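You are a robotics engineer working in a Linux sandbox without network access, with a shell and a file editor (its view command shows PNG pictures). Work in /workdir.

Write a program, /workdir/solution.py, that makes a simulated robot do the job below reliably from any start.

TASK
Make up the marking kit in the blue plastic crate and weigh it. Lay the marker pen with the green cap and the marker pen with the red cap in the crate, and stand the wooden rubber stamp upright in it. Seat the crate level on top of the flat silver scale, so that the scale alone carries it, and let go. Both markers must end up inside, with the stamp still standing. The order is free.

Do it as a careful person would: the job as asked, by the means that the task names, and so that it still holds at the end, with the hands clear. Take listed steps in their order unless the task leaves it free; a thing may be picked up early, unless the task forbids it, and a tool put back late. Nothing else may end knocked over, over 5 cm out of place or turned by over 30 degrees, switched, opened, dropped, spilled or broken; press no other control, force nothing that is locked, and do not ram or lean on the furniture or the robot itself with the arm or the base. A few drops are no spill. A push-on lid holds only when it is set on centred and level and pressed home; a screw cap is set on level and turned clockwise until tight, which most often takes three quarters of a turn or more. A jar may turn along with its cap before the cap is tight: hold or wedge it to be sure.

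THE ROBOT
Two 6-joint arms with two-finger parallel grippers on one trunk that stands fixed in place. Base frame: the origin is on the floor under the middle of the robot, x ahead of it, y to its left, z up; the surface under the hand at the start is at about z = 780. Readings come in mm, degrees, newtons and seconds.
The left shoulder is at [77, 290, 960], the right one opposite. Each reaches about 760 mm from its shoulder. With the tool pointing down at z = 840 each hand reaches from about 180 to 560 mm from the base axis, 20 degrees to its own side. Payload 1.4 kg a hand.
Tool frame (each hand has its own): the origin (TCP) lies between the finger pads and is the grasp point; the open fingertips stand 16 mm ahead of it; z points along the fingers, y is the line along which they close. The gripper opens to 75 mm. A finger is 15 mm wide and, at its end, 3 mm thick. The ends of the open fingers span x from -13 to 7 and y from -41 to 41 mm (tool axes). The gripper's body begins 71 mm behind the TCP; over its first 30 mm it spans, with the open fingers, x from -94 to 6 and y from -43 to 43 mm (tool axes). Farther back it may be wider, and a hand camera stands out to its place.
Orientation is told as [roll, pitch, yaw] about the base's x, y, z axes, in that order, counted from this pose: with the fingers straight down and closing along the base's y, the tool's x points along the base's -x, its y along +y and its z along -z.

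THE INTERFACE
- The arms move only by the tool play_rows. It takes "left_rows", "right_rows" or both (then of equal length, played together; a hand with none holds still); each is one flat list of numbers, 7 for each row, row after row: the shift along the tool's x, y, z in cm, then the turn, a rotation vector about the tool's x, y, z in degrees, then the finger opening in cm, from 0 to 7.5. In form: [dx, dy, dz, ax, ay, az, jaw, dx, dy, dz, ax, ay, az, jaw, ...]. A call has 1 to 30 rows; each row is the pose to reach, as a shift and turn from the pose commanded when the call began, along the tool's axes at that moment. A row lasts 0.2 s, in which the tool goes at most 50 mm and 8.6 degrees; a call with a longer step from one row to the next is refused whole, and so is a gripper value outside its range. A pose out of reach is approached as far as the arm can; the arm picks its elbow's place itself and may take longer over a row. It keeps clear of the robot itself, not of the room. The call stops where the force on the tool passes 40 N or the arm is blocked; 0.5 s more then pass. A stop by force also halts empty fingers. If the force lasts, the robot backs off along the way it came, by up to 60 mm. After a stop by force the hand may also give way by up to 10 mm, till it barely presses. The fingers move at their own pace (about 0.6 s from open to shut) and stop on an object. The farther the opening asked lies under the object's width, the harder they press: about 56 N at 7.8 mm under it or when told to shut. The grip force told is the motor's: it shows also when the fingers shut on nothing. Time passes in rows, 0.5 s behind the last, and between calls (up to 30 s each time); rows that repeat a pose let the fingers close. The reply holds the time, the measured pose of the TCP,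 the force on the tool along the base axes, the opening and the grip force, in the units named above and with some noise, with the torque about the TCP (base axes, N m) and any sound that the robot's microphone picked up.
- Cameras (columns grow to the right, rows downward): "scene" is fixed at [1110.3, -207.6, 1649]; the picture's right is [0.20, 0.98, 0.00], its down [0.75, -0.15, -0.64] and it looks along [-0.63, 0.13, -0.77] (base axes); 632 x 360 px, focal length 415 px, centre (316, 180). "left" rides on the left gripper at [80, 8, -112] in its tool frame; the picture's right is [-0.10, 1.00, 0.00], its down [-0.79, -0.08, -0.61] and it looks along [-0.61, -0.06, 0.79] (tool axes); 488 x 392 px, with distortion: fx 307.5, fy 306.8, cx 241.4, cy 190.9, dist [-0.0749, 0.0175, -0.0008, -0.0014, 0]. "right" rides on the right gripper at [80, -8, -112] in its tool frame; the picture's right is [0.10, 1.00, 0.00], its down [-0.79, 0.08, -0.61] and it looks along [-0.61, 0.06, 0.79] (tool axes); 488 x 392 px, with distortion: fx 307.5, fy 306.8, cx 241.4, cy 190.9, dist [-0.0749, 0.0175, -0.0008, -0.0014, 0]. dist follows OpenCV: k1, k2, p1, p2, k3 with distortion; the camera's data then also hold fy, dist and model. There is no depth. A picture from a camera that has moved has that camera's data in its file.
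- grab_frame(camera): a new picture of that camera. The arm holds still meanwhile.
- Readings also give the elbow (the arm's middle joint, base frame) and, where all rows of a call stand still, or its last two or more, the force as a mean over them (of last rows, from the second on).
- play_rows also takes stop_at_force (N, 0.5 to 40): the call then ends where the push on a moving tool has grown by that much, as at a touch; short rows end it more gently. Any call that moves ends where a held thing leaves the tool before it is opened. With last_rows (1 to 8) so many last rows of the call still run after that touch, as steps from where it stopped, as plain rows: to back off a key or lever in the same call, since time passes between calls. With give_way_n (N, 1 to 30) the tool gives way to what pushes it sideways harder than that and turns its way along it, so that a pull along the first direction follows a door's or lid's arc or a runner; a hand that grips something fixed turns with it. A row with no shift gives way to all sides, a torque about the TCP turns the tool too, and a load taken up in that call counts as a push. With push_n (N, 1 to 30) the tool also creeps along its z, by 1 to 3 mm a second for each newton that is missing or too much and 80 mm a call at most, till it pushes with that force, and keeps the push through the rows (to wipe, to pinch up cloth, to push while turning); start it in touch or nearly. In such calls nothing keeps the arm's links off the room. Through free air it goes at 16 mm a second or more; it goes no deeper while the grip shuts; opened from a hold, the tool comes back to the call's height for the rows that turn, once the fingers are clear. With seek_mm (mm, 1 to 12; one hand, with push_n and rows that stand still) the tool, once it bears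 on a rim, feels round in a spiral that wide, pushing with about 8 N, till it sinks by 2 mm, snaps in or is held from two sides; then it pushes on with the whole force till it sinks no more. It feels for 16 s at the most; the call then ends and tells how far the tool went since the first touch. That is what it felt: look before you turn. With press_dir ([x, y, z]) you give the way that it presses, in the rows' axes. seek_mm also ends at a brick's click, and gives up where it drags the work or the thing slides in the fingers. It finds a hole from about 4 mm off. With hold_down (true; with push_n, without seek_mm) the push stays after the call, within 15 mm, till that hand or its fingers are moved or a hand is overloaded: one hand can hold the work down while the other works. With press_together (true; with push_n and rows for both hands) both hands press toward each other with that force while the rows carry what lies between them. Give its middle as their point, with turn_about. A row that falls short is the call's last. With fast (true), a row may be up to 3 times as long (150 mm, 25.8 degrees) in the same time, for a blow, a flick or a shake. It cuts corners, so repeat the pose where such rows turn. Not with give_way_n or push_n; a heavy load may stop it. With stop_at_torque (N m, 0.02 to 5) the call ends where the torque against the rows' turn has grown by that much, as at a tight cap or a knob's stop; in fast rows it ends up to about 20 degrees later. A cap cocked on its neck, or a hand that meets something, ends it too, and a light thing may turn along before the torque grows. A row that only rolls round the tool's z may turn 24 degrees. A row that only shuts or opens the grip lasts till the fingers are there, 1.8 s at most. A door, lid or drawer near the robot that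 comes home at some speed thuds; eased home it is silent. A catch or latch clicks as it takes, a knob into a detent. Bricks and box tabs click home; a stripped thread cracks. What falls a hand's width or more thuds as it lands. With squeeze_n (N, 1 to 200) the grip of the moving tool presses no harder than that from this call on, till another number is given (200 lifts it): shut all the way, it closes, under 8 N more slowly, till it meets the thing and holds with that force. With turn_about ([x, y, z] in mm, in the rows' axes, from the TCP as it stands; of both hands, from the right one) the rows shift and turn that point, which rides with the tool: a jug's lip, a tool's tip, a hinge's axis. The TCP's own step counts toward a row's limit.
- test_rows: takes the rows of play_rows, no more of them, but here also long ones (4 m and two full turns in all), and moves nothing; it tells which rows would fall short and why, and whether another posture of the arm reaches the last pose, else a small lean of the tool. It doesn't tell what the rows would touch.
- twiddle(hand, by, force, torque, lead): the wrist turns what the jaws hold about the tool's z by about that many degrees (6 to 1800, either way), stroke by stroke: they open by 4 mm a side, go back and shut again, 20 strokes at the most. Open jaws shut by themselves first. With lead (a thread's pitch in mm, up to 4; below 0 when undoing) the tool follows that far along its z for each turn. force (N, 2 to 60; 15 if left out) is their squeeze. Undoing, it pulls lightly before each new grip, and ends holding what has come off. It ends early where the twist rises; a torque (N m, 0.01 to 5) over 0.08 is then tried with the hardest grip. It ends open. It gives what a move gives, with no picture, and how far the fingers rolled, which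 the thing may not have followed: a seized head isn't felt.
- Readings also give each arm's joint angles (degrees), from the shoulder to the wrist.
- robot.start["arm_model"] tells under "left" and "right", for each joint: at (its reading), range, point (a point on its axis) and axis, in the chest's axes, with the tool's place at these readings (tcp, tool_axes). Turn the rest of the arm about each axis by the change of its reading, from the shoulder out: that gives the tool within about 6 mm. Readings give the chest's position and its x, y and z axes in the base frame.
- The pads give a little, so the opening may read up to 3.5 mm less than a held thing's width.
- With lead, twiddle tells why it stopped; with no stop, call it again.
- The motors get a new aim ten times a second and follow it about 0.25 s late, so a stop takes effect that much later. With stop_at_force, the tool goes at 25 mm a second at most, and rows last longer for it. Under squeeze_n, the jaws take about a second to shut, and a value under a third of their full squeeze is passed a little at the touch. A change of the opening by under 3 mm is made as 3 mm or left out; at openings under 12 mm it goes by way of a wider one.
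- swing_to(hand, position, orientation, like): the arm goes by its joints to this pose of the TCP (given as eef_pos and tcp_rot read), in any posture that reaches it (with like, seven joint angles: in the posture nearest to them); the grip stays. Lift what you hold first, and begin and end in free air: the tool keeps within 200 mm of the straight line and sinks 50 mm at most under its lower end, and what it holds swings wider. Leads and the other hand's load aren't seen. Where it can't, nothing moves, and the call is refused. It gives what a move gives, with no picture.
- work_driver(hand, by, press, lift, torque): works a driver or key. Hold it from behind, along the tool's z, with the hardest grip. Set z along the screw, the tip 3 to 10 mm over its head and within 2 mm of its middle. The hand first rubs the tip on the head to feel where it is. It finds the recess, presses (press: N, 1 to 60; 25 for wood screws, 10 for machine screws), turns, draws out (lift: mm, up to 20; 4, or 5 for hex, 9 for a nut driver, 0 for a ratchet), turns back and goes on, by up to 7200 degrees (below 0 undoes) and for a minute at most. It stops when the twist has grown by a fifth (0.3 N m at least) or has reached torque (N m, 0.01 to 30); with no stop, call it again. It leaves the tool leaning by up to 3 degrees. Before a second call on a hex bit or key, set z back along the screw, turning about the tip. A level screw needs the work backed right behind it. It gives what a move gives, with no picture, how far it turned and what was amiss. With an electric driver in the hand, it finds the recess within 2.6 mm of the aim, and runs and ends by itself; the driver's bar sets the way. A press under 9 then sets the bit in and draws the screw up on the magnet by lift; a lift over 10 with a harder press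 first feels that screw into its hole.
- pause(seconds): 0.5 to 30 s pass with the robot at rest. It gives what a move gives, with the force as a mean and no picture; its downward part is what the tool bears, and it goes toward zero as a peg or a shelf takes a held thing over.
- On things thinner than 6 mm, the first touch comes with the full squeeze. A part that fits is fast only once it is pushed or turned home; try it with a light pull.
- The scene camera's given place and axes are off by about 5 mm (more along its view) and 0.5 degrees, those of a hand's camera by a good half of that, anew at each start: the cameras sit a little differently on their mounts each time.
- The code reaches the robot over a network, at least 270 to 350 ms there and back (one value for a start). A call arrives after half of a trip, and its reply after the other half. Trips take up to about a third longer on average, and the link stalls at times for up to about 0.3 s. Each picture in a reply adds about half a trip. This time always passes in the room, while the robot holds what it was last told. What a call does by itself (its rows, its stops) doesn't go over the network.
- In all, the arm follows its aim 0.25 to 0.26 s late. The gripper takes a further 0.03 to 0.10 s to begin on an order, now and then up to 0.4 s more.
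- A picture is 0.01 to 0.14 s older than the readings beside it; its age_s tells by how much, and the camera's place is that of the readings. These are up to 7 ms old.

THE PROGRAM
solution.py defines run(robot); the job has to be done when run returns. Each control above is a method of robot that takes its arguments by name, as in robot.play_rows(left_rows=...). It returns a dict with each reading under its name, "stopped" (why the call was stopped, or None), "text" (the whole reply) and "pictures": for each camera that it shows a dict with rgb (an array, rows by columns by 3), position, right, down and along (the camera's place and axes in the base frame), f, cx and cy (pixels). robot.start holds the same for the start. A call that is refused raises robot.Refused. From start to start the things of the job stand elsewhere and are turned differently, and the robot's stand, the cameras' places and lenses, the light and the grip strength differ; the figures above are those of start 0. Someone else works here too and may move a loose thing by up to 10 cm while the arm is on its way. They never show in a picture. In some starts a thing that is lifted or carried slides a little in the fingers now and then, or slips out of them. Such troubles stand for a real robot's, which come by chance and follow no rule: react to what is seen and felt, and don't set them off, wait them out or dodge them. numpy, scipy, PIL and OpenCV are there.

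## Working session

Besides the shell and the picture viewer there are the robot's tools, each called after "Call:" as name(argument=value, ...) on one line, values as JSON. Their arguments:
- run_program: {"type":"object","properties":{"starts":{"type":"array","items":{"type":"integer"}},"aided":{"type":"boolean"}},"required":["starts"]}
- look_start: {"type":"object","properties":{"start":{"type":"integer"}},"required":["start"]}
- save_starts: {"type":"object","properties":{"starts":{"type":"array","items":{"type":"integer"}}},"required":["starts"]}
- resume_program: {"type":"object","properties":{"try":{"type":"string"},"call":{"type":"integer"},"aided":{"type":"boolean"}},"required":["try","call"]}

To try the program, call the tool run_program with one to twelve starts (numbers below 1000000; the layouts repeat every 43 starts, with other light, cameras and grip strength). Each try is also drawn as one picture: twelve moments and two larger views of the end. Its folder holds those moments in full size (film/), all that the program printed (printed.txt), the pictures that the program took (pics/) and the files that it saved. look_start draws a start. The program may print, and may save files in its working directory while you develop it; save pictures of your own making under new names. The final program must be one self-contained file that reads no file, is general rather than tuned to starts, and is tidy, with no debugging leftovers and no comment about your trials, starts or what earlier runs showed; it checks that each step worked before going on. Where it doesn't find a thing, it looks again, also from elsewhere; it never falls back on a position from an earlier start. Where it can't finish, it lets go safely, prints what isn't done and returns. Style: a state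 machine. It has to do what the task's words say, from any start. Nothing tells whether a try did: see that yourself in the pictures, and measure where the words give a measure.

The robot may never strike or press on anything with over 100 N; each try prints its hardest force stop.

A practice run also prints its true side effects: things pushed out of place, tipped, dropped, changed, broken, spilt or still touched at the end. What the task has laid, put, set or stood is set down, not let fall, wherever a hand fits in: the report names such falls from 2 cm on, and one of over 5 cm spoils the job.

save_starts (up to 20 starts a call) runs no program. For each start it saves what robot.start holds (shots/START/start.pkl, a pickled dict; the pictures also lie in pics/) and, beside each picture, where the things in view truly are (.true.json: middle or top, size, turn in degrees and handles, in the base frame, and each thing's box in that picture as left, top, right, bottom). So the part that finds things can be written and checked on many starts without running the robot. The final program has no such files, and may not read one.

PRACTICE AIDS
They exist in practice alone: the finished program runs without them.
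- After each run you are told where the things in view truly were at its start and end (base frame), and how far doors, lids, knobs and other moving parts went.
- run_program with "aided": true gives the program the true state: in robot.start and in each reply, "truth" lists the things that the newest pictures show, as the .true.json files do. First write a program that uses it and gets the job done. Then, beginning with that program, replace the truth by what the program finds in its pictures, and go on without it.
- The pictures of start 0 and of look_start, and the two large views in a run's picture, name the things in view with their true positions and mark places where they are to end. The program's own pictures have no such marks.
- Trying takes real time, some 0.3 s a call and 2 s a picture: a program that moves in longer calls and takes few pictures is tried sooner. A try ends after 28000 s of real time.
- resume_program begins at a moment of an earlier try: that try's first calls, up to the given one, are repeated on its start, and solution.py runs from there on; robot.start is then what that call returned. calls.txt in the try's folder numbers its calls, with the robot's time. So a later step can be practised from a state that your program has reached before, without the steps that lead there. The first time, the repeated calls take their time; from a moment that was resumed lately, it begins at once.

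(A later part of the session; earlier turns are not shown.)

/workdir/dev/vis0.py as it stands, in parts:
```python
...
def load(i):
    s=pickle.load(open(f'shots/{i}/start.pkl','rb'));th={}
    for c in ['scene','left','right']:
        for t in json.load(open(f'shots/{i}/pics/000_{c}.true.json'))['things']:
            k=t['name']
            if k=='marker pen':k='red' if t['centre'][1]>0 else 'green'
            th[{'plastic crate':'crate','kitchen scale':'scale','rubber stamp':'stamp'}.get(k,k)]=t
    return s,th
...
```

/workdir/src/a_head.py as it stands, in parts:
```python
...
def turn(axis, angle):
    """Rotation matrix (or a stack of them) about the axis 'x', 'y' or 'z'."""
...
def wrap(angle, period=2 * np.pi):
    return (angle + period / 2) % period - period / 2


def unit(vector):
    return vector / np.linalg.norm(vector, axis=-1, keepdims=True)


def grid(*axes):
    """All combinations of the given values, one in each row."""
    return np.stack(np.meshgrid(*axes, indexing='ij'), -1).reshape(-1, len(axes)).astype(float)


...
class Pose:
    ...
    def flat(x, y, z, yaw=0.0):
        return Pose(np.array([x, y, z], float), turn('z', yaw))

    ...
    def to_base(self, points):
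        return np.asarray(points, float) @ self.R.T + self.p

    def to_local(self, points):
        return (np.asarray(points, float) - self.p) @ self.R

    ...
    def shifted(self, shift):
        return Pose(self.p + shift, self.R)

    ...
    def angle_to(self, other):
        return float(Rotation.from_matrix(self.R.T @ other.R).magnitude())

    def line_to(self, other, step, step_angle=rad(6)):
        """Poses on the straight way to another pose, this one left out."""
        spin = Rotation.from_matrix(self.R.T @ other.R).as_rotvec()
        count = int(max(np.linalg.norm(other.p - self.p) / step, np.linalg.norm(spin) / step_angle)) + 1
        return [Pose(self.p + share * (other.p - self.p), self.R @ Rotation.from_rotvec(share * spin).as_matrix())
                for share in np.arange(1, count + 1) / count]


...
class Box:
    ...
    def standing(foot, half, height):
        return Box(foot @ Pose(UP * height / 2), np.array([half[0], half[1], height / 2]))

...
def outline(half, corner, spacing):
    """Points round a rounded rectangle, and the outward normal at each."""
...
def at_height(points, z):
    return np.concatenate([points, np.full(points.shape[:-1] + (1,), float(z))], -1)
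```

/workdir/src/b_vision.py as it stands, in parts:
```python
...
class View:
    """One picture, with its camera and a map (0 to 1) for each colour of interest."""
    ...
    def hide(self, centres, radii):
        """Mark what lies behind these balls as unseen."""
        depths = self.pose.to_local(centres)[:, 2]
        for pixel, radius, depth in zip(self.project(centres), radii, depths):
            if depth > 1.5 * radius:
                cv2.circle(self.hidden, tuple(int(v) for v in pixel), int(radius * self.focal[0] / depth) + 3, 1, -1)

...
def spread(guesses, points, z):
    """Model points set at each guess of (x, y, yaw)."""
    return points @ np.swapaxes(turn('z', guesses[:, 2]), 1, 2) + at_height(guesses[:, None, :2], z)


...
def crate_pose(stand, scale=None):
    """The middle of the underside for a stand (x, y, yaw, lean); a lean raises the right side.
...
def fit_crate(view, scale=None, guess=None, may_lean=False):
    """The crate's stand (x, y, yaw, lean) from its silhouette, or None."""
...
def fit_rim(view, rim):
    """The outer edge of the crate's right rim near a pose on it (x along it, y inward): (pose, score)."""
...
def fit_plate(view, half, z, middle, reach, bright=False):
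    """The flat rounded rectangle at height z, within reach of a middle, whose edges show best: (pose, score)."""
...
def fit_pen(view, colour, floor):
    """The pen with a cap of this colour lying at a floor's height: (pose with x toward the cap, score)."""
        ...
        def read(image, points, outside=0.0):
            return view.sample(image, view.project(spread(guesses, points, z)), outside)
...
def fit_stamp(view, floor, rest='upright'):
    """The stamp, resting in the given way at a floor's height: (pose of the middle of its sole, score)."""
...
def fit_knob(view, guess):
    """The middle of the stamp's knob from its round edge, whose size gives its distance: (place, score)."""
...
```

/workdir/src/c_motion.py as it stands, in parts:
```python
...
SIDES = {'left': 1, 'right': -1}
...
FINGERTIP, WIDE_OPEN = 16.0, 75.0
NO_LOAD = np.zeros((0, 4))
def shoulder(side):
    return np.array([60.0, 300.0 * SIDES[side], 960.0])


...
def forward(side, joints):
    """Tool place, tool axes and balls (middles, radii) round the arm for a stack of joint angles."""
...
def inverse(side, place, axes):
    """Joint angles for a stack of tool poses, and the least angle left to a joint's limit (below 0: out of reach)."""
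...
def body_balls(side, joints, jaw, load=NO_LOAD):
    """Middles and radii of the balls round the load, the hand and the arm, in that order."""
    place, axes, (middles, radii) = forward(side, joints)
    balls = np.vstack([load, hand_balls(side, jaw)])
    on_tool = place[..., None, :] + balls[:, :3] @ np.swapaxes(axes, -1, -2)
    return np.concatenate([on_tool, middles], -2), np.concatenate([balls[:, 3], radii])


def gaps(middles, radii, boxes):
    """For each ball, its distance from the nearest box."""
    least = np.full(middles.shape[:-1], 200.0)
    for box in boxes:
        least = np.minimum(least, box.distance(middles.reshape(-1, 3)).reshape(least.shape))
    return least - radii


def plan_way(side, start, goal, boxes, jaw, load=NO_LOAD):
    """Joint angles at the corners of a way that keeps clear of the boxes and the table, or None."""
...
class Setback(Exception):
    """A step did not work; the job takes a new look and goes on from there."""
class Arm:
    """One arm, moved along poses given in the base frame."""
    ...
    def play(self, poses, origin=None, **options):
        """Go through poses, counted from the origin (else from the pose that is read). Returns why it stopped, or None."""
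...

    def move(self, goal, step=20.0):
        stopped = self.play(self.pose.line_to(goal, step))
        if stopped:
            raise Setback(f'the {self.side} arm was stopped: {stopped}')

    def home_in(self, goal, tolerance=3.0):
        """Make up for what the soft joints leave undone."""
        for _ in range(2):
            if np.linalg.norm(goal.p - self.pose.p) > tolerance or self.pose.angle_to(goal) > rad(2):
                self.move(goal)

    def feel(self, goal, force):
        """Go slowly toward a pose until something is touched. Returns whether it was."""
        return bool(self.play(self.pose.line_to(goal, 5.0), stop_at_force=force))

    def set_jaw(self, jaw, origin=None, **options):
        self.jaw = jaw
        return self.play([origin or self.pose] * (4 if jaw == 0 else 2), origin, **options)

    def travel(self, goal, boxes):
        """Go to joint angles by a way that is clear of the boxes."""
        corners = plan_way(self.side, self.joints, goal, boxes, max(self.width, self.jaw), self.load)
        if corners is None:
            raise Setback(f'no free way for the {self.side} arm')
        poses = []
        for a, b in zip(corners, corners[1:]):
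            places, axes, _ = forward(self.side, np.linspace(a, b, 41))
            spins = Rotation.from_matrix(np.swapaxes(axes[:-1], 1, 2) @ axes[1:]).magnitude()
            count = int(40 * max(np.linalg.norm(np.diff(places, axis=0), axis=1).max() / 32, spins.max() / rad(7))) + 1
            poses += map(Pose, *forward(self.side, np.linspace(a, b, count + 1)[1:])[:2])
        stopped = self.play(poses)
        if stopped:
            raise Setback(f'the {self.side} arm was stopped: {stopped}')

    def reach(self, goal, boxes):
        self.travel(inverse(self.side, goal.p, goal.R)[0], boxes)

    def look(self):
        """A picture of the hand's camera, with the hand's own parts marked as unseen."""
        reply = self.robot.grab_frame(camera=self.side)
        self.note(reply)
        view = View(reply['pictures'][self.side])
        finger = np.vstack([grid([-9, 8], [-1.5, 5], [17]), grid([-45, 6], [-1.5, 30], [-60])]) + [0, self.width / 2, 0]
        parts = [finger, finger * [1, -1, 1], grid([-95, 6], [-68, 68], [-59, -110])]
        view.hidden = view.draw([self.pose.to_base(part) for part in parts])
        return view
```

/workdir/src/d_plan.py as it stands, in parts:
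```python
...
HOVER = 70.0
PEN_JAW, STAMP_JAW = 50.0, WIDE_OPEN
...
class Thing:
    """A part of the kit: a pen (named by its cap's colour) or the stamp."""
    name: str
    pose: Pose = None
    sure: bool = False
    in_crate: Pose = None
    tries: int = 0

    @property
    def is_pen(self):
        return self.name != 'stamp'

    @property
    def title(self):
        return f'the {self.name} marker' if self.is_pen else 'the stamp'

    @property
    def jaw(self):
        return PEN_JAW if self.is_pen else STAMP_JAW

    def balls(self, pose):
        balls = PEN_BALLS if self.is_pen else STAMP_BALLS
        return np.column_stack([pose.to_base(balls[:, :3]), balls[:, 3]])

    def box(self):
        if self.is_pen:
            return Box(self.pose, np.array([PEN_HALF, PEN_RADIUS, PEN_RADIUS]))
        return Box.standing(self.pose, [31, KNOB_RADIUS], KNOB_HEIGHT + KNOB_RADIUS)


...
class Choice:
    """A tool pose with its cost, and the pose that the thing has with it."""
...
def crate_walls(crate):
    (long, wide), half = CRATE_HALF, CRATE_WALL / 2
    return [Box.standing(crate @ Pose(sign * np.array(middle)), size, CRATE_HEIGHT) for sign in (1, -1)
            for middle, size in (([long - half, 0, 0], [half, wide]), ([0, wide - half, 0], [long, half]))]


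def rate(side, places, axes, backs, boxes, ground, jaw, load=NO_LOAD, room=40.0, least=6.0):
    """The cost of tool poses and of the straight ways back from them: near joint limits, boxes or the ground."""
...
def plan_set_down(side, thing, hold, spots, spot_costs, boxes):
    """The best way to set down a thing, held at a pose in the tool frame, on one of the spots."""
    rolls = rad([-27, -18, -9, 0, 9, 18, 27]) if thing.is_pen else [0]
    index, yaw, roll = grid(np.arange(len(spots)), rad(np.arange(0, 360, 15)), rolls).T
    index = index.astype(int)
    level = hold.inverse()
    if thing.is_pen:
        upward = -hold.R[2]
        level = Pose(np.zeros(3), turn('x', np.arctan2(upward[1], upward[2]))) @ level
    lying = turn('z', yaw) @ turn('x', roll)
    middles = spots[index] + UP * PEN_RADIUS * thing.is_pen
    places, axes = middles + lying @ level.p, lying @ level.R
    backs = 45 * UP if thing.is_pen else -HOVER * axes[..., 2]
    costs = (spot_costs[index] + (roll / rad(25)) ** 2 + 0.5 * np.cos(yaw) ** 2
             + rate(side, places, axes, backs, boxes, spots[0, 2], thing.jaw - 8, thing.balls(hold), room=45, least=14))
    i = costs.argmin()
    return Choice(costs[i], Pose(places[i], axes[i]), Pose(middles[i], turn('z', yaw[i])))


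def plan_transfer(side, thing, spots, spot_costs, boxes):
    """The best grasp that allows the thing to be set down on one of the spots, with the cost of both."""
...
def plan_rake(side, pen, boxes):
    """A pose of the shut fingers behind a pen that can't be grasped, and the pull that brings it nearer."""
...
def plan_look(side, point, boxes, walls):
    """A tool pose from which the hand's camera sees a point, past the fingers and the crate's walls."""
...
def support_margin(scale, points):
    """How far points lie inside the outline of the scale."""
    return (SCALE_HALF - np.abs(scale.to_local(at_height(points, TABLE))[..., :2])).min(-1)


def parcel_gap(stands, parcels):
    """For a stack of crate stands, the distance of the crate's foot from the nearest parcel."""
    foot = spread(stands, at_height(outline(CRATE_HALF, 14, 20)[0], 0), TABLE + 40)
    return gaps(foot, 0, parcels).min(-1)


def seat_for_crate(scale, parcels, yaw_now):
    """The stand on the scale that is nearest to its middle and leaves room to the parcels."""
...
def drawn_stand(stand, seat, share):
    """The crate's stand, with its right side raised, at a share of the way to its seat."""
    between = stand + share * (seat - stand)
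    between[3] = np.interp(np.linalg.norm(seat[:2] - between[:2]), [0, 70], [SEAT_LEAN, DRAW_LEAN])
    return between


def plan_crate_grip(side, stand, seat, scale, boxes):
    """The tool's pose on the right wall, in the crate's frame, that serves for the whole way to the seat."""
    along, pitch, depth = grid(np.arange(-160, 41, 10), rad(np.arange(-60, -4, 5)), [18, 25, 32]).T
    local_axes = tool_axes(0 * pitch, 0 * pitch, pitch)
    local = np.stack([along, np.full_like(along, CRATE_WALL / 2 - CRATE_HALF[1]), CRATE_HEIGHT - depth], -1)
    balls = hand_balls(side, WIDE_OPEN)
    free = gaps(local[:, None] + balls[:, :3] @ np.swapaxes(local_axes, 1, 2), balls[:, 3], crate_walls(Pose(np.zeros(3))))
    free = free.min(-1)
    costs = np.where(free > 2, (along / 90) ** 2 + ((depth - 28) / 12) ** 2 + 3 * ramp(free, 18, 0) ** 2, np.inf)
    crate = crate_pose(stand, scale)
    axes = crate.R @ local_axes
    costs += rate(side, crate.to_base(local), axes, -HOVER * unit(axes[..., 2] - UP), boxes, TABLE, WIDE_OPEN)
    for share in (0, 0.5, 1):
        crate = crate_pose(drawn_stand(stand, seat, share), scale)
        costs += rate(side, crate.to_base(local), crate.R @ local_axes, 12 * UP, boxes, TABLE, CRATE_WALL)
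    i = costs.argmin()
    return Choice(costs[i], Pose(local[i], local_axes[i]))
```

View /workdir/dev/v.png

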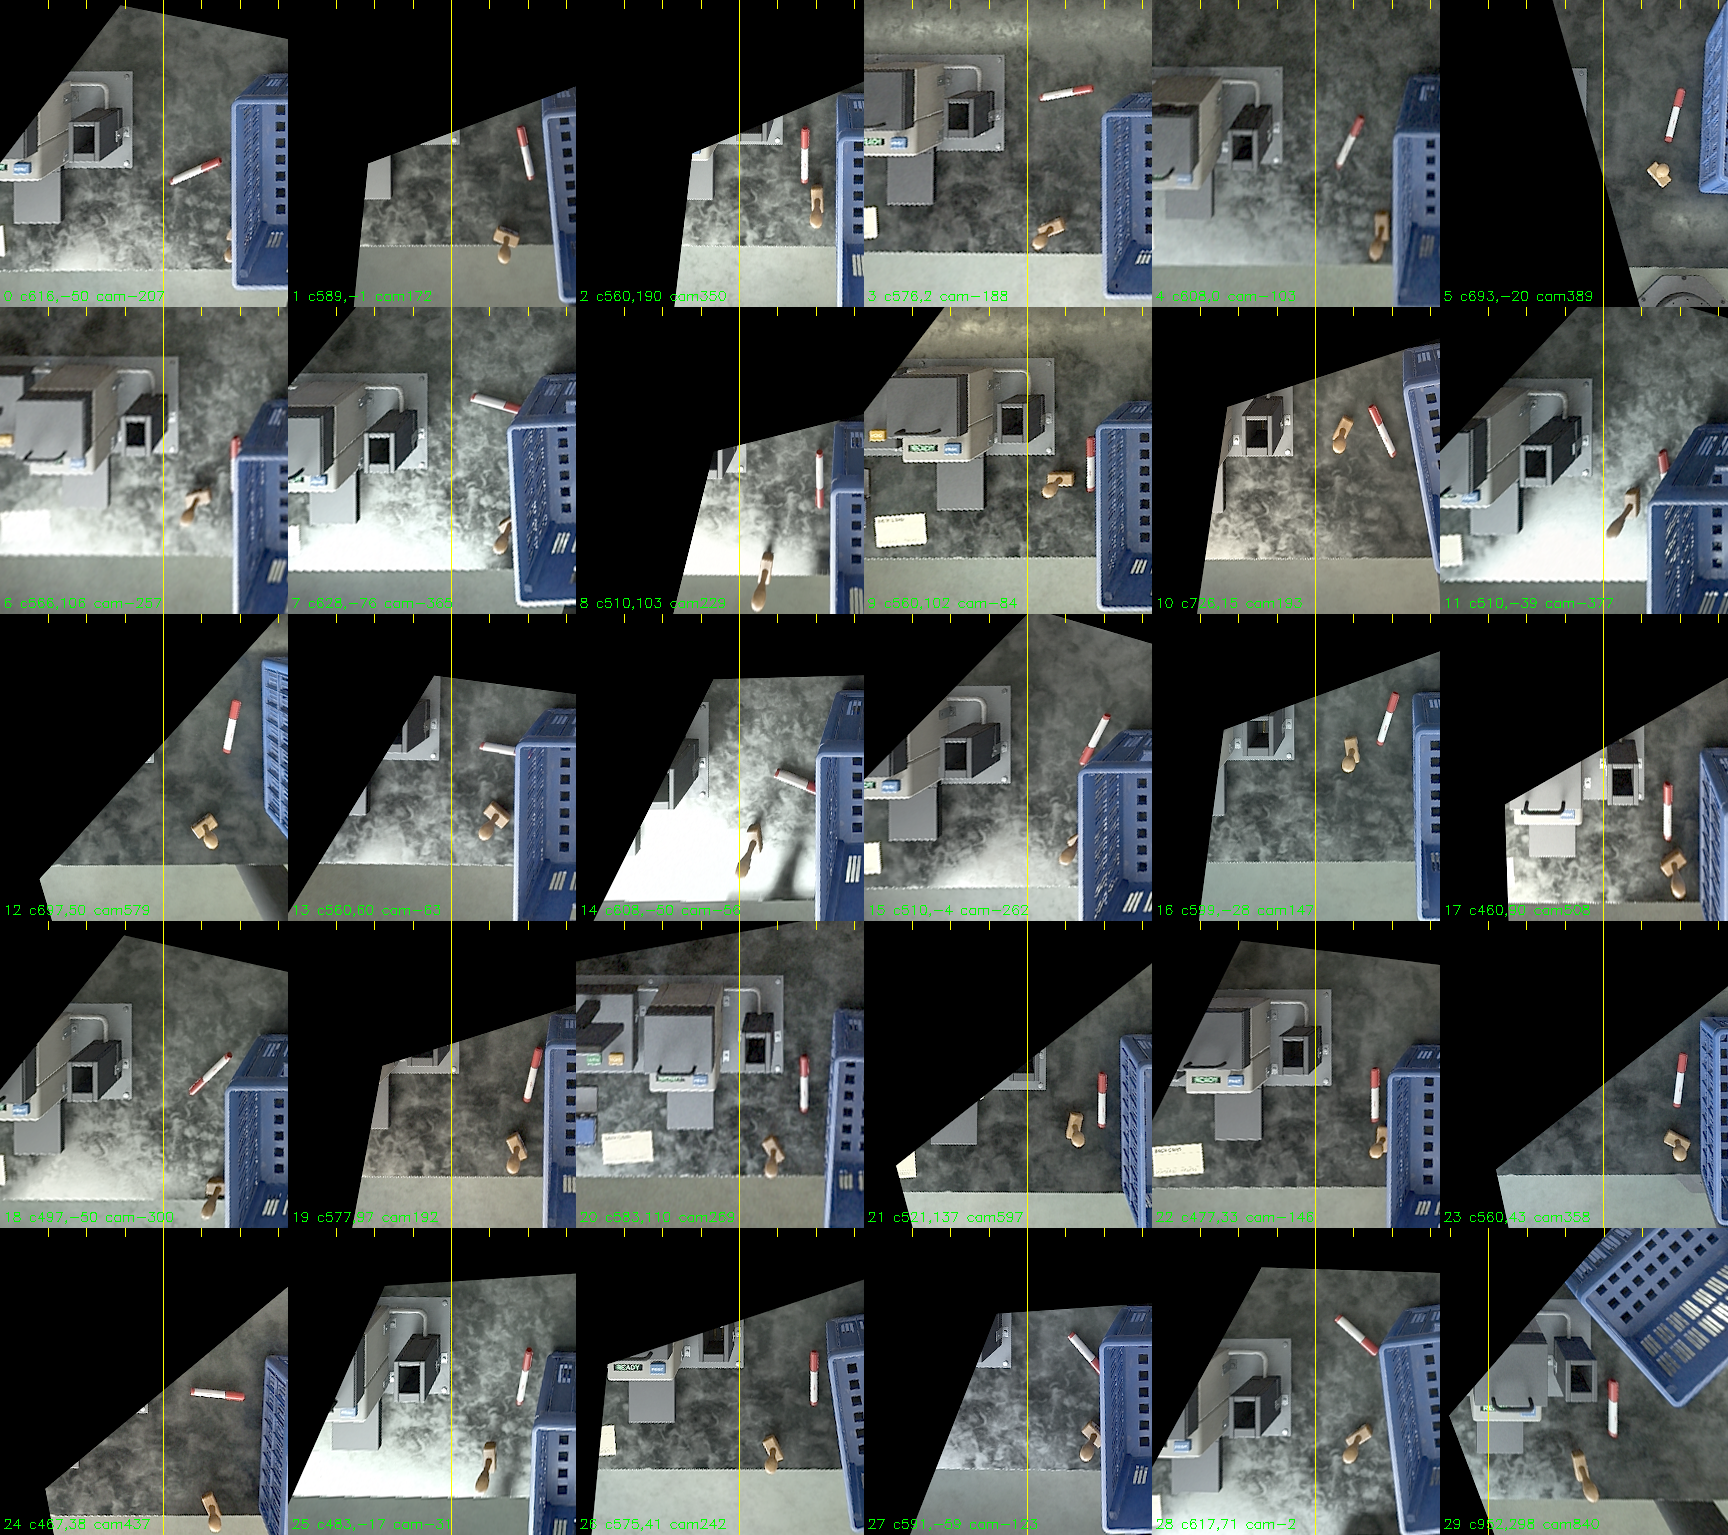

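```bash
cd /workdir; cat > src/e_job.py <<'E'

# ---------------------------------------------------------------- the job

ROBOT_PLATE = Box(Pose(np.array([60.0, 0.0, 865.0])), np.array([110.0, 440.0, 30.0]))
PARKED = {side: rad([40 * sign, -25, 105, 75, 90, 0]) for side, sign in SIDES.items()}
CRATE_SPOTS = grid(np.arange(-140, 61, 20), np.arange(-100, 101, 20), [CRATE_FLOOR])
EASY, HARD = 4.0, 9.0
MOST_TRIES, MOST_SETBACKS, MOST_STEPS = 7, 14, 150


def backed(tool, distance):
    return tool @ Pose(-distance * UP)


class Job:
    """The state machine: each state is a method that returns the next state."""

    def __init__(self, robot):
        self.robot = robot
        self.arms = {side: Arm(robot, side) for side in SIDES}
        self.things = [Thing('green'), Thing('red'), Thing('stamp')]
        self.stand = self.scale = self.goal = None
        self.parcels = []
        self.near_edge, self.left_edge = np.inf, -np.inf
        self.arm = self.thing = self.plan = self.hold = None
        self.into_crate = self.to_scale = self.pulled = self.checked = False
        self.setbacks = self.crate_grips = 0

    def run(self):
        state = self.begin
        for _ in range(MOST_STEPS):
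            try:
                state = state()
            except (Setback, self.robot.Refused) as trouble:
                print(f'Setback in {state.__name__}: {trouble}')
                self.setbacks += 1
                state = self.recover if self.setbacks < MOST_SETBACKS else self.finish
            if state is None:
                return
        self.finish()

    # ---- what is known

    @property
    def crate(self):
        return crate_pose(self.stand, self.scale)

    @property
    def seated(self):
        return (self.stand is not None and self.scale is not None and abs(self.stand[3]) < rad(3)
                and support_margin(self.scale, self.stand[:2]) > 45 and parcel_gap(self.stand[None], self.parcels)[0] > 4)

    def over_crate(self, place):
        return bool((np.abs(self.crate.to_local(place)[:2]) < CRATE_HALF - CRATE_WALL).all())

    def floor_at(self, place):
        if self.over_crate(place):
            return self.crate.to_base([*self.crate.to_local(place)[:2], CRATE_FLOOR])[2]
        return TABLE + SCALE_HEIGHT * (self.scale is not None and support_margin(self.scale, place[:2]) > 0)

    def fixtures(self):
        """The robot's plate, the scale, the parcels, and the part of the bench that is not known to be clear."""
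        boxes = [ROBOT_PLATE] + self.parcels
        if self.scale is not None:
            boxes.append(Box.standing(self.scale, SCALE_HALF, SCALE_HEIGHT))
        if np.isfinite(self.left_edge):
            boxes += [Box.standing(Pose.flat(760, self.left_edge + beyond + 200, TABLE), [250, 200], height)
                      for beyond, height in ((75, 105), (200, 230))]
        return boxes

    def obstacles(self, without=None):
        walls = crate_walls(self.crate) if self.stand is not None else []
        return self.fixtures() + walls + [t.box() for t in self.things if t.pose is not None and t is not without]

    def side_for(self, place):
        return 'left' if place[1] > np.clip(self.stand[1], -60, 60) else 'right'

    # ---- looking

    def overview(self, reply=None):
        """A picture of the scene camera, with what the arms cover marked as unseen."""
        view = View((reply or self.robot.grab_frame(camera='scene'))['pictures']['scene'])
        for side, arm in self.arms.items():
            view.hide(*body_balls(side, arm.joints, arm.width, arm.load))
        return view

    def find_crate(self, view):
        """Bring the crate's stand up to date. Returns how far it lies from the one known before."""
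        stand = fit_crate(view, self.scale, self.stand, may_lean=self.to_scale)
        if stand is None:
            raise Setback('the crate is not in sight')
        change = np.inf if self.stand is None else np.linalg.norm((stand - self.stand)[:3] * [1, 1, 200])
        self.stand = stand
        for thing in self.things:
            if thing.in_crate is not None:
                thing.pose = self.crate @ thing.in_crate
        return change

    def find_scale(self, view):
        """Bring the scale and the parcel beside it up to date, as long as the crate does not cover it."""
        if self.scale is not None and np.linalg.norm(self.scale.p[:2] - self.stand[:2]) < 230:
            return
        middle = at_height(np.array([np.clip(self.stand[0], 560, 700), np.clip(self.stand[1], -50, 100) - 320]), TABLE)
        scale, score = fit_plate(view, SCALE_HALF, TABLE + SCALE_HEIGHT, middle, 230)
        if score > 0.33:
            self.scale = scale
            label, score = fit_plate(view, LABEL_HALF, TABLE + PARCEL_HEIGHT, scale.p + [100, -260, 0], 150, bright=True)
            if score > 0.3:
                self.parcels = [Box.standing(label, PARCEL_HALF, PARCEL_HEIGHT)]

    def spot(self, thing, view):
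        """A thing's pose in a picture, on whatever carries it there: (pose or None, score)."""
        def fit(floor):
            if thing.is_pen:
                return fit_pen(view, thing.name, floor)
            upright = fit_stamp(view, floor)
            if upright[1] > 0.75:
                return upright
            lying = max((fit_stamp(view, floor, rest) for rest in STAMP_RESTS if rest != 'upright'), key=lambda f: f[1])
            return lying if lying[1] > max(upright[1] + 0.06, 0.62) else upright

        pose, score = fit(TABLE)
        if pose is not None and self.floor_at(pose.p) > TABLE:
            pose, score = fit(self.floor_at(pose.p))
        return (pose, score) if score > 0.25 else (None, 0.0)

    def record(self, thing, pose, score):
        thing.pose, thing.sure = pose, score > thing.sure_score
        inside = thing.sure and self.over_crate(pose.p)
        thing.in_crate = self.crate.inverse() @ pose if inside else None
        if thing.sure and not inside:
            self.near_edge = min(self.near_edge, pose.p[0])
            if pose.p[0] > 470:
                self.left_edge = max(self.left_edge, (thing.balls(pose)[:, 1] + 9).max())

    def look_at(self, point):
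        """A hand camera's picture of a point, or None if no hand can take one."""
        side = self.side_for(point)
        choice = plan_look(side, point, self.obstacles(), crate_walls(self.crate))
        if not np.isfinite(choice.cost):
            return None
        arm = self.take_turn(side)
        arm.reach(choice.tool, self.obstacles())
        return arm.look()

    # ---- moving

    def park(self, arm):
        if np.abs(arm.joints - PARKED[arm.side]).max() > rad(12):
            arm.travel(PARKED[arm.side], self.obstacles())

    def take_turn(self, side):
        """Clear the other arm away and give the work to this one."""
        for arm in self.arms.values():
            if arm.side != side:
                self.park(arm)
        self.arm = self.arms[side]
        return self.arm

    def spots_for(self, side, into_crate):
        """Places to set a thing down, in the crate or on the bench near the arm, and their costs."""
        if into_crate:
            return self.crate.to_base(CRATE_SPOTS), ((CRATE_SPOTS[:, :2] - [-40, 45 * SIDES[side]]) ** 2).sum(-1) / 110 ** 2
        across = self.stand[1] + SIDES[side] * np.arange(240, 421, 30)
        spots = grid(max(self.near_edge + 30, 380) + np.arange(0, 121, 30), across, [TABLE])
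        return spots, ((np.linalg.norm((spots - shoulder(side))[:, :2], axis=1) - 380) / 110) ** 2

    def plan_for(self, thing, into_crate):
        side = self.side_for(thing.pose.p)
        return plan_transfer(side, thing, *self.spots_for(side, into_crate), self.obstacles(thing))

    def close_in(self, arm, thing, tool, distances):
        """Near a tool pose by stages, keeping it true to the thing as the hand's camera sees it.

        Returns the corrected pose, or None if the thing is not where it was planned for.
        """
        planned = thing.pose
        for distance in distances:
            arm.home_in(backed(tool, distance))
            view = arm.look()
            seen, score = self.spot(thing, view)
            if seen is None:
                thing.sure = False
                return None
            if thing.is_pen:
                spin = wrap(seen.yaw - planned.yaw)
                seen = Pose(seen.p, turn('z', spin) @ planned.R)
            elif seen.R[:, 2] @ planned.R[:, 2] > 0.9:
                knob, sharpness = fit_knob(view, seen.to_base(UP * KNOB_HEIGHT))
                seen = Pose(knob - KNOB_HEIGHT * planned.R[:, 2] if sharpness > 0.5 else seen.p, planned.R)
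            if np.linalg.norm(seen.p - thing.pose.p) > 45 or seen.angle_to(thing.pose) > rad(20):
                self.record(thing, seen, score)
                return None
            tool, planned = seen @ planned.inverse() @ tool, seen
        thing.pose = planned
        return tool

    # ---- states: getting to know the bench

    def begin(self):
        self.find_crate(self.overview(self.robot.start))
        self.near_edge, self.left_edge = self.stand[0] - 170, self.stand[1] + 230
        return self.survey

    def survey(self):
        for arm in self.arms.values():
            self.park(arm)
        view = self.overview()
        self.find_crate(view)
        self.find_scale(view)
        for thing in self.things:
            if thing.in_crate is None:
                pose, score = self.spot(thing, view)
                if score > thing.sure_score or not thing.sure:
                    self.record(thing, pose, score)
        return self.choose

    def search(self):
        """Look for the thing with the hand cameras: where it seemed to be, then round the crate and in it."""
        thing = self.thing
        first = -1 if thing.name == 'green' else 1
        beside = [(x, sign * y, 0) for sign in (first, -first) for x, y in ((-150, 260), (50, 260), (-60, 400))]
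        points = list(self.crate.to_base(beside[:3] + [(-70, 0, 0), (80, 0, 0)] + beside[3:] + [(-270, 0, 0)]))
        for point in ([thing.pose.p] if thing.pose is not None else []) + points:
            view = self.look_at(point)
            pose, score = self.spot(thing, view) if view else (None, 0.0)
            if score > thing.sure_score:
                self.record(thing, pose, score)
                return self.choose
        thing.tries += 2
        raise Setback(f'{thing.title} is not to be found')

    def search_scale(self):
        for point in self.crate.to_base([(0, -320, 0), (-100, -380, 0), (80, -380, 0)]):
            view = self.look_at(point)
            if view:
                self.find_scale(view)
            if self.scale is not None:
                return self.choose
        raise Setback('the scale is not to be found')

    def choose(self):
        """Decide what comes next: a search, a thing to move, or the crate."""
        if self.scale is None:
            return self.search_scale
        waiting = [thing for thing in self.things if not thing.packed and thing.tries < MOST_TRIES]
        for self.thing in waiting:
            if not self.thing.sure:
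                return self.search
        if not waiting:
            if self.seated or self.crate_grips >= MOST_TRIES:
                return self.finish if self.checked else self.check_kit
            self.to_scale, self.goal = True, seat_for_crate(self.scale, self.parcels, self.stand[2])
            return self.grip_crate
        if self.stand[0] > 640 and not self.pulled and not self.to_scale:
            self.pulled = True
            self.goal = stand_within_reach(self.stand, self.fixtures() + [t.box() for t in waiting], self.near_edge)
            return self.grip_crate

        options = []
        for thing in waiting:
            options.append((self.plan_for(thing, True), thing, True))
            if options[-1][0].cost < EASY:
                break
        else:
            for thing in waiting:
                if thing.tries < 3:
                    relay = self.plan_for(thing, False)
                    relay.cost += EASY
                    options.append((relay, thing, False))
        self.plan, self.thing, self.into_crate = min(options, key=lambda option: option[0].cost)
        self.thing.tries += 1
        self.checked = False
        if np.isfinite(self.plan.cost):
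            return self.pick
        return self.rake

    # ---- states: the markers and the stamp

    def rake(self):
        """Draw a marker that no grasp reaches toward the arm with the shut fingers."""
        thing = self.thing
        side = self.side_for(thing.pose.p)
        choice, pull = plan_rake(side, thing, self.obstacles(thing)) if thing.is_pen else (Choice(), None)
        if pull is None:
            raise Setback(f'{thing.title} is out of reach')
        arm = self.take_turn(side)
        arm.set_jaw(0.0, squeeze_n=20)
        arm.reach(choice.tool.shifted(45 * UP), self.obstacles())
        arm.home_in(choice.tool.shifted(45 * UP))
        arm.move(choice.tool, 8)
        arm.move(arm.pose.shifted(pull), 6)
        arm.move(arm.pose.shifted(45 * UP))
        thing.sure = False
        return self.survey

    def pick(self):
        thing, grasp = self.thing, self.plan
        arm = self.take_turn(self.side_for(thing.pose.p))
        arm.set_jaw(thing.jaw)
        arm.reach(backed(grasp.tool, HOVER), self.obstacles())
        tool = self.close_in(arm, thing, grasp.tool, (HOVER, 32))
        if tool is None:
            return self.choose
        arm.home_in(backed(tool, 20), 2.0)
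        arm.move(tool.shifted(-thing.is_pen * (2 + thing.tries) * UP), 6)
        arm.set_jaw(0.0, squeeze_n=thing.squeeze)
        if not thing.fits(arm.width):
            raise Setback(f'the fingers did not get {thing.title} ({arm.width:.0f} mm)')
        held = arm.pose @ grasp.tool.inverse() @ grasp.thing
        if thing.is_pen:
            held.p[2] = thing.pose.p[2]
        self.hold = arm.pose.inverse() @ held
        arm.load = thing.balls(self.hold)
        thing.pose = thing.in_crate = None
        thing.sure = False
        arm.move(backed(arm.pose, 45).shifted(10 * UP), 10)
        return self.carry

    def carry(self):
        """Bring the held thing over its place, with a last look at the crate before the hand goes in."""
        arm, thing = self.arm, self.thing
        self.plan = plan_set_down(arm.side, thing, self.hold, *self.spots_for(arm.side, self.into_crate), self.obstacles())
        if not np.isfinite(self.plan.cost):
            raise Setback(f'there is no room to set down {thing.title}')
        way = arm.way_to(self.plan.tool.shifted(thing.retreat(self.plan.tool.R)), self.obstacles())
        outside = [i for i, pose in enumerate(way) if pose.p[2] > TABLE + CRATE_HEIGHT + 60] if self.into_crate else []
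        if outside:
            arm.follow(way[:outside[-1] + 1])
            way = way[outside[-1] + 1:]
            if self.find_crate(self.overview()) > 15:
                return self.carry
        arm.follow(way)
        if not thing.fits(arm.width):
            raise Setback(f'{thing.title} has slipped')
        return self.set_down

    def set_down(self):
        arm, thing, tool = self.arm, self.thing, self.plan.tool
        arm.home_in(tool.shifted(thing.retreat(tool.R)))
        arm.move(tool.shifted(10 * UP), 10)
        arm.move(tool.shifted(-2 * (not thing.is_pen) * UP), 4)
        arm.load = NO_LOAD
        arm.set_jaw(thing.jaw - 8)
        arm.move(arm.pose.shifted(thing.retreat(tool.R)), 10)
        pose, score = self.spot(thing, arm.look())
        self.record(thing, pose if pose is not None else self.plan.thing, score)
        return self.survey

    # ---- states: the crate

    def grip_crate(self):
        """Pinch the crate's right wall."""
        self.crate_grips += 1
        self.checked = False
        arm = self.take_turn('right')
        grip = plan_crate_grip('right', self.stand, self.goal, self.scale, self.fixtures())
        if not np.isfinite(grip.cost):
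            raise Setback('the crate is out of reach')
        tool = self.crate @ grip.tool
        arm.set_jaw(WIDE_OPEN)
        arm.reach(tool.shifted(wall_retreat(tool.R)), self.obstacles())
        arm.home_in(tool.shifted(wall_retreat(tool.R)))
        if self.find_crate(self.overview()) > 15:
            self.pulled = False
            return self.survey
        rim = self.crate @ Pose(np.array([grip.tool.p[0], -CRATE_HALF[1], CRATE_HEIGHT]))
        arm.move(arm.pose.shifted(12 * rim.R[:, 1]))
        seen, score = fit_rim(arm.look(), rim)
        if score > 0.4:
            tool = seen @ rim.inverse() @ tool
        arm.home_in(tool.shifted(0.8 * wall_retreat(tool.R)))
        arm.move(tool, 8)
        arm.home_in(tool)
        arm.set_jaw(0.0, squeeze_n=200)
        if not 5 < arm.width < 18:
            raise Setback(f'the fingers did not get the wall of the crate ({arm.width:.0f} mm)')
        return self.draw_crate

    def draw_crate(self):
        """Raise the held side, draw the crate to its goal under the scene camera's eye, and lower it."""
        arm = self.arm
        self.find_crate(self.overview())
        hold = self.crate.inverse() @ arm.pose
        lean = self.stand[3]

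        def bring(stand, step):
            """Move the hand by what the crate lacks of a stand; the wrist's lean is only ever changed, not corrected."""
            nonlocal lean
            now = crate_pose([*self.stand[:3], lean], self.scale)
            then = crate_pose(stand, self.scale)
            tool = then @ now.inverse() @ arm.pose
            tool.p[2] = then.to_base(hold.p)[2]
            arm.move(tool, step)
            lean = stand[3]
            if not 5 < arm.width < 18:
                raise Setback('the crate has slipped')

        if self.to_scale:
            bring(drawn_stand(self.stand, self.goal, 0), 5)
        for _ in range(10):
            self.find_crate(self.overview())
            way = np.linalg.norm((self.goal - self.stand)[:3] * [1, 1, 200])
            if way < 10:
                break
            share = min(1, (80 if self.to_scale else 45) / way)
            stand = drawn_stand(self.stand, self.goal, share)
            stand[3] *= self.to_scale
            bring(stand, 8)
        if self.to_scale:
            bring(np.append(self.stand[:3], 0), 3)
        arm.set_jaw(WIDE_OPEN)
        arm.move(arm.pose.shifted(wall_retreat(arm.pose.R)), 10)
        return self.survey

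    # ---- states: the end

    def check_kit(self):
        """See that each thing is still in the seated crate as it should be."""
        views = [self.overview()]
        for thing in self.things:
            pose, score = max((self.spot(thing, view) for view in views), key=lambda fit: fit[1])
            if score < thing.sure_score and thing.pose is not None:
                views += filter(None, [self.look_at(thing.pose.p)])
                pose, score = self.spot(thing, views[-1])
            self.record(thing, pose, score)
        self.checked = True
        return self.survey

    def recover(self):
        """Let go of whatever is held, get the hands clear, and look again."""
        if self.stand is None:
            return self.begin
        if self.arm is not None:
            self.let_go(self.arm)
        return self.survey

    def let_go(self, arm):
        """Lower a held thing till it touches, open the fingers and draw back."""
        if len(arm.load) and self.thing.fits(arm.width):
            lowest = min(arm.pose.to_base(arm.load[:, :3])[:, 2] - arm.load[:, 3])
            arm.feel(arm.pose.shifted((self.floor_at(arm.pose.p) - lowest) * UP), 15)
        arm.load = NO_LOAD
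        arm.set_jaw(max(arm.jaw, PEN_JAW))
        if arm.pose.p[2] < TABLE + CRATE_HEIGHT + 25:
            arm.play(arm.pose.line_to(arm.pose.shifted(0.7 * wall_retreat(arm.pose.R)), 10))

    def finish(self):
        for arm in self.arms.values():
            try:
                if arm is self.arm and arm.jaw == 0:
                    self.let_go(arm)
                self.park(arm)
            except (Setback, self.robot.Refused) as trouble:
                print(f'The {arm.side} arm stays where it is: {trouble}')
        lacking = [f'{thing.title} is not {"lying" if thing.is_pen else "standing"} in the crate'
                   for thing in self.things if not thing.packed]
        lacking += [] if self.seated else ['the crate is not seated on the scale']
        print('Not done: ' + '; '.join(lacking) if lacking else 'Done: the kit is in the crate, and the crate on the scale.')


def run(robot):
    Job(robot).run()
E
python3 - <<'E'
import re
p='/workdir/src/c_motion.py';s=open(p).read()
a=s.index('    def move(self, goal, step=20.0):');b=s.index('    def home_in')
s=s[:a]+'''    def follow(self, poses):
        stopped = self.play(poses)
        if stopped:
            raise Setback(f'the {self.side} arm was stopped: {stopped}')

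    def move(self, goal, step=20.0):
        self.follow(self.pose.line_to(goal, step))

'''+s[b:]
a=s.index('    def travel(self, goal, boxes):');b=s.index('    def look(self):')
s=s[:a]+'''    def way_to(self, goal, boxes):
        """Poses on a way to another pose that is clear of the boxes."""
        joints = inverse(self.side, goal.p, goal.R)[0]
        corners = plan_way(self.side, self.joints, joints, boxes, max(self.width, self.jaw), self.load)
        if corners is None:
            raise Setback(f'there is no free way for the {self.side} arm')
        poses = []
        for a, b in zip(corners, corners[1:]):
            places, axes, _ = forward(self.side, np.linspace(a, b, 41))
            spins = Rotation.from_matrix(np.swapaxes(axes[:-1], 1, 2) @ axes[1:]).magnitude()
            count = int(40 * max(np.linalg.norm(np.diff(places, axis=0), axis=1).max() / 32, spins.max() / rad(7))) + 1
            poses += map(Pose, *forward(self.side, np.linspace(a, b, count + 1)[1:])[:2])
        return poses

    def reach(self, goal, boxes):
        self.follow(self.way_to(goal, boxes))

'''+s[b:]
s=s.replace('''        stopped = self.play(poses)
        if stopped:
            raise Setback(f'the {self.side} arm was stopped: {stopped}')

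    def move''','''        """Go through poses, after making up for a start that lies off the first of them."""
        stopped = self.play(self.pose.line_to(poses[0], 40.0, rad(8)) + poses[1:]) if poses else None
        if stopped:
            raise Setback(f'the {self.side} arm was stopped: {stopped}')

    def move''')
open(p,'w').write(s)

p='/workdir/src/e_job.py';s=open(p).read()
s=s.replace("PARKED = {side: rad([40 * sign, -25, 105, 75, 90, 0]) for side, sign in SIDES.items()}","PARKED = {side: Pose(*forward(side, rad([40 * sign, -25, 105, 75, 90, 0]))[:2]) for side, sign in SIDES.items()}")
s=s.replace('''        if np.abs(arm.joints - PARKED[arm.side]).max() > rad(12):
            arm.travel(PARKED[arm.side], self.obstacles())''','''        if np.linalg.norm(arm.pose.p - PARKED[arm.side].p) > 60:
            arm.reach(PARKED[arm.side], self.obstacles())''')
open(p,'w').write(s)

p='/workdir/src/d_plan.py';s=open(p).read()
s=s.replace('''    def balls(self, pose):''','''    @property
    def squeeze(self):
        return 40.0

    @property
    def sure_score(self):
        return 0.42 if self.is_pen else 0.55

    @property
    def packed(self):
        return self.in_crate is not None and (self.is_pen or self.in_crate.R[2, 2] > 0.9)

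    def fits(self, width):
        return 12 < width < 25 if self.is_pen else 25 < width < 39

    def retreat(self, axes):
        """The shift that frees open fingers, with these axes, from the thing."""
        return 45 * UP if self.is_pen else -HOVER * axes[..., 2]

    def balls(self, pose):''')
s=s.replace('''        return Box.standing(self.pose, [31, KNOB_RADIUS], KNOB_HEIGHT + KNOB_RADIUS)''','''        return Box.standing(self.pose, [31, KNOB_RADIUS], KNOB_HEIGHT + KNOB_RADIUS)''')
s=s.replace('''    backs = 45 * UP if thing.is_pen else -HOVER * axes[..., 2]
''','''    backs = thing.retreat(axes)
''')
s=s.replace('''def plan_crate_grip(''','''def stand_within_reach(stand, boxes, near_edge):
    """A stand nearer to the robot, that the crate can be slid to without meeting anything."""
    dx, dy, yaw = grid(np.arange(-130, -19, 10), np.arange(-30, 41, 10), [0, -stand[2] / 2, -stand[2]]).T
    stands = stand + np.stack([dx, dy, yaw, 0 * yaw], -1)
    foot = spread(stands, at_height(outline(CRATE_HALF, 14, 15)[0], 0), TABLE + 9)
    costs = (((stands[:, 0] - 590) / 30) ** 2 + (dy / 40) ** 2 + (stands[:, 2] / rad(12)) ** 2
             + (np.maximum(45 - gaps(foot, 0, boxes).min(-1), 0) / 12) ** 2
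             + (np.maximum(near_edge + 90 - stands[:, 0], 0) / 10) ** 2)
    return stands[costs.argmin()]


def wall_retreat(axes):
    """The shift that takes open fingers, with these axes, off a wall of the crate."""
    return -HOVER * unit(axes[..., 2] - UP)


def plan_crate_grip(''')
s=s.replace('''    crate = crate_pose(stand, scale)
    axes = crate.R @ local_axes
    costs += rate(side, crate.to_base(local), axes, -HOVER * unit(axes[..., 2] - UP), boxes, TABLE, WIDE_OPEN)
    for share in (0, 0.5, 1):
''','''    for crate in (crate_pose(stand, scale), crate_pose(seat, scale)):
        axes = crate.R @ local_axes
        costs += rate(side, crate.to_base(local), axes, wall_retreat(axes), boxes, TABLE, WIDE_OPEN)
    for share in (0, 0.5, 1):
''')
open(p,'w').write(s)
E
cat > dev/hook.py <<'E'

# ======== dev hook
import time as _time
_T={}
_L=open('log.txt','w')
def _log(*a):
    print(*a,file=_L,flush=True)
def _f(v,n=0):return '['+' '.join('%.*f'%(n,x) for x in np.ravel(v))+']'
def _truth(r):
    for t in r.get('truth') or []:
        k={'plastic crate':'crate','kitchen scale':'scale','rubber stamp':'stamp'}.get(t['name'],t['name'])
        if k=='marker pen':
            c=np.array(t['centre']);known=[n for n in('red','green') if n in _T]
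            pens=[u for u in r['truth'] if u['name']=='marker pen']
            if len(known)<2:k='red' if c[1]>0 else 'green'
            elif len(pens)==2:
                o=np.array([u for u in pens if u is not t][0]['centre']);P=_T.get('_p') or {n:np.array(_T[n]['centre']) for n in known}
                d=lambda a,b:np.sqrt(np.linalg.norm(a-b))
                k='red' if d(c,P['red'])+d(o,P['green'])<d(c,P['green'])+d(o,P['red']) else 'green'
            else:
                k=min(known,key=lambda n:np.linalg.norm(c-_T[n]['centre']))
                if _T.get('_held') in known and np.linalg.norm(c-_T[k]['centre'])>15:k=_T['_held']
        _T[k]=t
    if 'red' in _T and 'green' in _T:_T['_p']={n:np.array(_T[n]['centre']) for n in('red','green')}
class _Robot:
    def __init__(s,r):s.r=r;s.start=r.start;s.Refused=r.Refused;s.n=0;s.last=r.start;s.pics=0;_truth(r.start)
    def __getattr__(s,k):
        def f(**kw):
            r=getattr(s.r,k)(**kw);s.n+=1;s.last=r;_truth(r)
            if k=='grab_frame':s.pics+=1;_log('   #%d pic %s'%(s.n,kw['camera']))
            if r.get('stopped'):_log('   #%d STOPPED'%s.n,r['stopped'])
            if 'sound' in r.get('text','') or 'thud' in r.get('text',''):_log('   #%d'%s.n,[l for l in r['text'].split('\n') if 'sound' in l or 'thud' in l])
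            return r
        return f
def _wrap_state(name):
    g=getattr(Job,name)
    def f(self):
        _log('%s #%d t=%.0f'%(name,self.robot.n,self.robot.last['clock']),self.thing.name if self.thing and name in('pick','search','rake') else '')
        if name=='pick':
            _T['_held']=self.thing.name
            _log('   plan cost %.1f tilt %.0f into=%s tool'%(self.plan.cost,np.degrees(np.arccos(-self.plan.tool.R[2,2])),self.into_crate),_f(self.plan.tool.p))
        if name=='set_down':_log('   plan cost %.1f tilt %.0f'%(self.plan.cost,np.degrees(np.arccos(-self.plan.tool.R[2,2]))),'at',_f(self.crate.to_local(self.plan.thing.p)))
        if name=='grip_crate':_log('   goal',_f(self.goal*[1,1,57.3,57.3]))
        try:return g(self)
        except Exception as e:_log('   !!',repr(e));raise
    f.__name__=name;setattr(Job,name,f)
for _n in 'begin survey search search_scale choose rake pick carry set_down grip_crate draw_crate check_kit recover finish'.split():_wrap_state(_n)
_spot=Job.spot
def _spot2(self,thing,view):
    pose,score=_spot(self,thing,view);t=_T.get(thing.name);o='   spot %s %.2f'%(thing.name,score)
    if pose is not None:
        o+=' '+_f(pose.p)+' yaw %.0f up %.1f'%(np.degrees(pose.yaw),pose.R[2,2])
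        if t:o+=' err '+_f(pose.p[:2]-t['centre'][:2])+' %.0f'%np.degrees(wrap(pose.yaw-rad(t['yaw']),np.pi))
    if t:o+=' | true %s tilt %s'%(_f(t['centre']),t.get('tilt'))
    _log(o);return pose,score
Job.spot=_spot2
_fc=Job.find_crate
def _fc2(self,view):
    c=_fc(self,view);t=_T.get('crate');o='   crate '+_f(self.stand*[1,1,57.3,57.3],1)
    if t:o+=' err '+_f(self.crate.to_base([0,0,85])-t['centre'])+' %.1f'%np.degrees(wrap(self.stand[2]-rad(t['yaw']),np.pi))+' tilt %s'%t.get('tilt')
    _log(o);return c
Job.find_crate=_fc2
def _logged(name,fmt):
    g=globals()[name]
    def f(*a,**k):
        r=g(*a,**k);_log('   '+name,fmt(r,a));return r
    globals()[name]=f
_logged('fit_knob',lambda r,a:_f(r[0])+' d '+_f(r[0]-a[1],1)+' %.2f'%r[1])
_logged('fit_rim',lambda r,a:_f((a[1].inverse()@r[0]).p,1)+' %.1f %.2f'%(np.degrees((a[1].inverse()@r[0]).yaw),r[1]))
_logged('fit_plate',lambda r,a:_f(r[0].p)+' %.0f %.2f'%(np.degrees(r[0].yaw),r[1])+(' true '+_f(_T['scale']['centre']) if 'scale' in _T and a[1] is SCALE_HALF else ''))
_logged('plan_crate_grip',lambda r,a:'%.1f '%r.cost+_f(r.tool.p)+' tilt %.0f'%np.degrees(np.arccos(-r.tool.R[2,2])))
_play=Arm.play
def _play2(self,poses,*a,**k):
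    r=_play(self,poses,*a,**k);g=poses[-1];l=self.robot.last
    _log('   #%d %s n=%d at'%(self.robot.n,self.side[0],len(poses)),_f(self.pose.p),'miss',_f(self.pose.p-g.p,1),_f(Rotation.from_matrix(self.pose.R@g.R.T).as_rotvec(degrees=True),1),'F',_f(l[self.side+'_ft_force']),'w %.1f'%self.width)
    return r
Arm.play=_play2
def run(robot):
    job=Job(_Robot(robot));job.run()
    print('calls',job.robot.n,'pics',job.robot.pics,'clock',job.robot.last['clock'],'setbacks',job.setbacks)
E
cat > dev/build.sh <<'E'
#!/bin/bash
cd /workdir
python3 - "$1" <<'P'
import sys
parts=[open(f'src/{f}.py').read().strip('\n') for f in 'a_head b_vision c_motion d_plan e_job'.split()]
if sys.argv[1]=='dev':parts.append(open('dev/hook.py').read().strip('\n'))
open('solution.py','w').write('\n\n\n'.join(parts)+'\n')
P
python3 -c "import solution" && wc -l solution.py
E
chmod +x dev/build.sh; dev/build.sh dev
```

```text
1441 solution.py
```

Call:
run_program(starts=[4], aided=true)

```text
start 4: the program crashed; ended at 9 s after 3 calls; force stops 0; side effects: none; picture: runs/006_start4/film.png
truly, at the start (base frame, mm): marker pen middle [351.0, -249.0, 789.0], turned -99.0 degrees; route crate top [608.0, 0.0, 792.0], turned 0.0 degrees; marker pen middle [635.0, 300.0, 789.0], turned -25.0 degrees; rubber stamp middle [417.0, 218.0, 819.0], turned -175.0 degrees; plastic crate middle [608.0, 0.0, 865.0], turned 0.0 degrees; kitchen scale middle [608.0, -270.0, 789.0], turned 90.0 degrees
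truly, at the end (base frame, mm): marker pen middle [351.0, -249.0, 789.0], turned -99.0 degrees; route crate top [608.0, 0.0, 792.0], turned 0.0 degrees; marker pen middle [635.0, 300.0, 789.0], turned -25.0 degrees; rubber stamp middle [417.0, 218.0, 819.0], turned -175.0 degrees; plastic crate middle [608.0, 0.0, 865.0], turned 0.0 degrees; kitchen scale middle [608.0, -270.0, 789.0], turned 90.0 degrees
Traceback (most recent call last):
  File "solution.py", line 1440, in run
    job=Job(_Robot(robot));job.run()
                           ~~~~~~~^^
  File "solution.py", line 930, in run
    state = state()
  File "solution.py", line 1399, in f
    _log('%s #%d t=%.0f'%(name,self.robot.n,self.robot.last['clock']),self.thing.name if self.thing and name in('pick','search','rake') else '')
                                            ~~~~~~~~~~~~~~~^^^^^^^^^
KeyError: 'clock'
```

```bash
cd /workdir; cat runs/006_start4/log.txt; cat runs/006_start4/calls.txt | cut -c1-200; python3 -c "
import pickle;s=pickle.load(open('shots/4/start.pkl','rb'));print(s.keys())"; sed -i "s/self.robot.last\['clock'\]/self.robot.t/; s/job.robot.last\['clock'\]/job.robot.t/; s/s.pics=0;/s.pics=0;s.t=0;/; s/s.last=r;_truth(r)/s.last=r;s.t=r.get('clock',s.t);_truth(r)/" dev/hook.py; grep -n "def look" -A8 dev/lib0.py
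```

```text
begin #0 t=0 
   crate [611.7 6.0 -1.1 0.0] err [4 6 0] -1.1 tilt 0
survey #0 t=0 
   #1 l n=15 at [214 429 1066] miss [0.3 -0.2 1.6] [0.0 0.1 0.3] F [1 -0 1] w 75.0
   #2 r n=16 at [214 -430 1064] miss [-0.4 -0.3 -0.1] [0.1 0.4 -0.1] F [2 -0 4] w 75.0
   #3 pic scene
   crate [613.1 6.0 -1.1 0.0] err [5 6 0] -1.1 tilt 0
   fit_plate [616 -266 780] 0 0.52 true [608 -270 789]
   fit_plate [773 -505 780] 2 0.59
   spot green 0.66 [362 -239 789] yaw -94 up 1.0 err [11 10] 5 | true [351 -249 789] tilt 0
   spot red 0.81 [645 307 789] yaw -28 up 1.0 err [10 7] -3 | true [635 300 789] tilt 0
   spot stamp 0.63 [436 220 780] yaw -9 up 1.0 err [19 2] -14 | true [417 218 819] tilt 0
1 3.9 s play_rows
2 7.9 s play_rows
3 8.3 s grab_frame
dict_keys(['stopped', 'text', 'clock', 'left_eef_pos', 'left_tcp_rot', 'left_ft_force', 'left_torque', 'left_gripper_width', 'left_grip_force', 'left_joint angles', 'left_elbow', 'right_eef_pos', 'right_tcp_rot', 'right_ft_force', 'right_torque', 'right_gripper_width', 'right_grip_force', 'right_joint angles', 'right_elbow', 'chest position', 'chest axes', 'pictures', 'arm_model'])
79:    def look(s,cam):
80-        o=s.r.grab_frame(camera=cam);s.note(o);return o
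```

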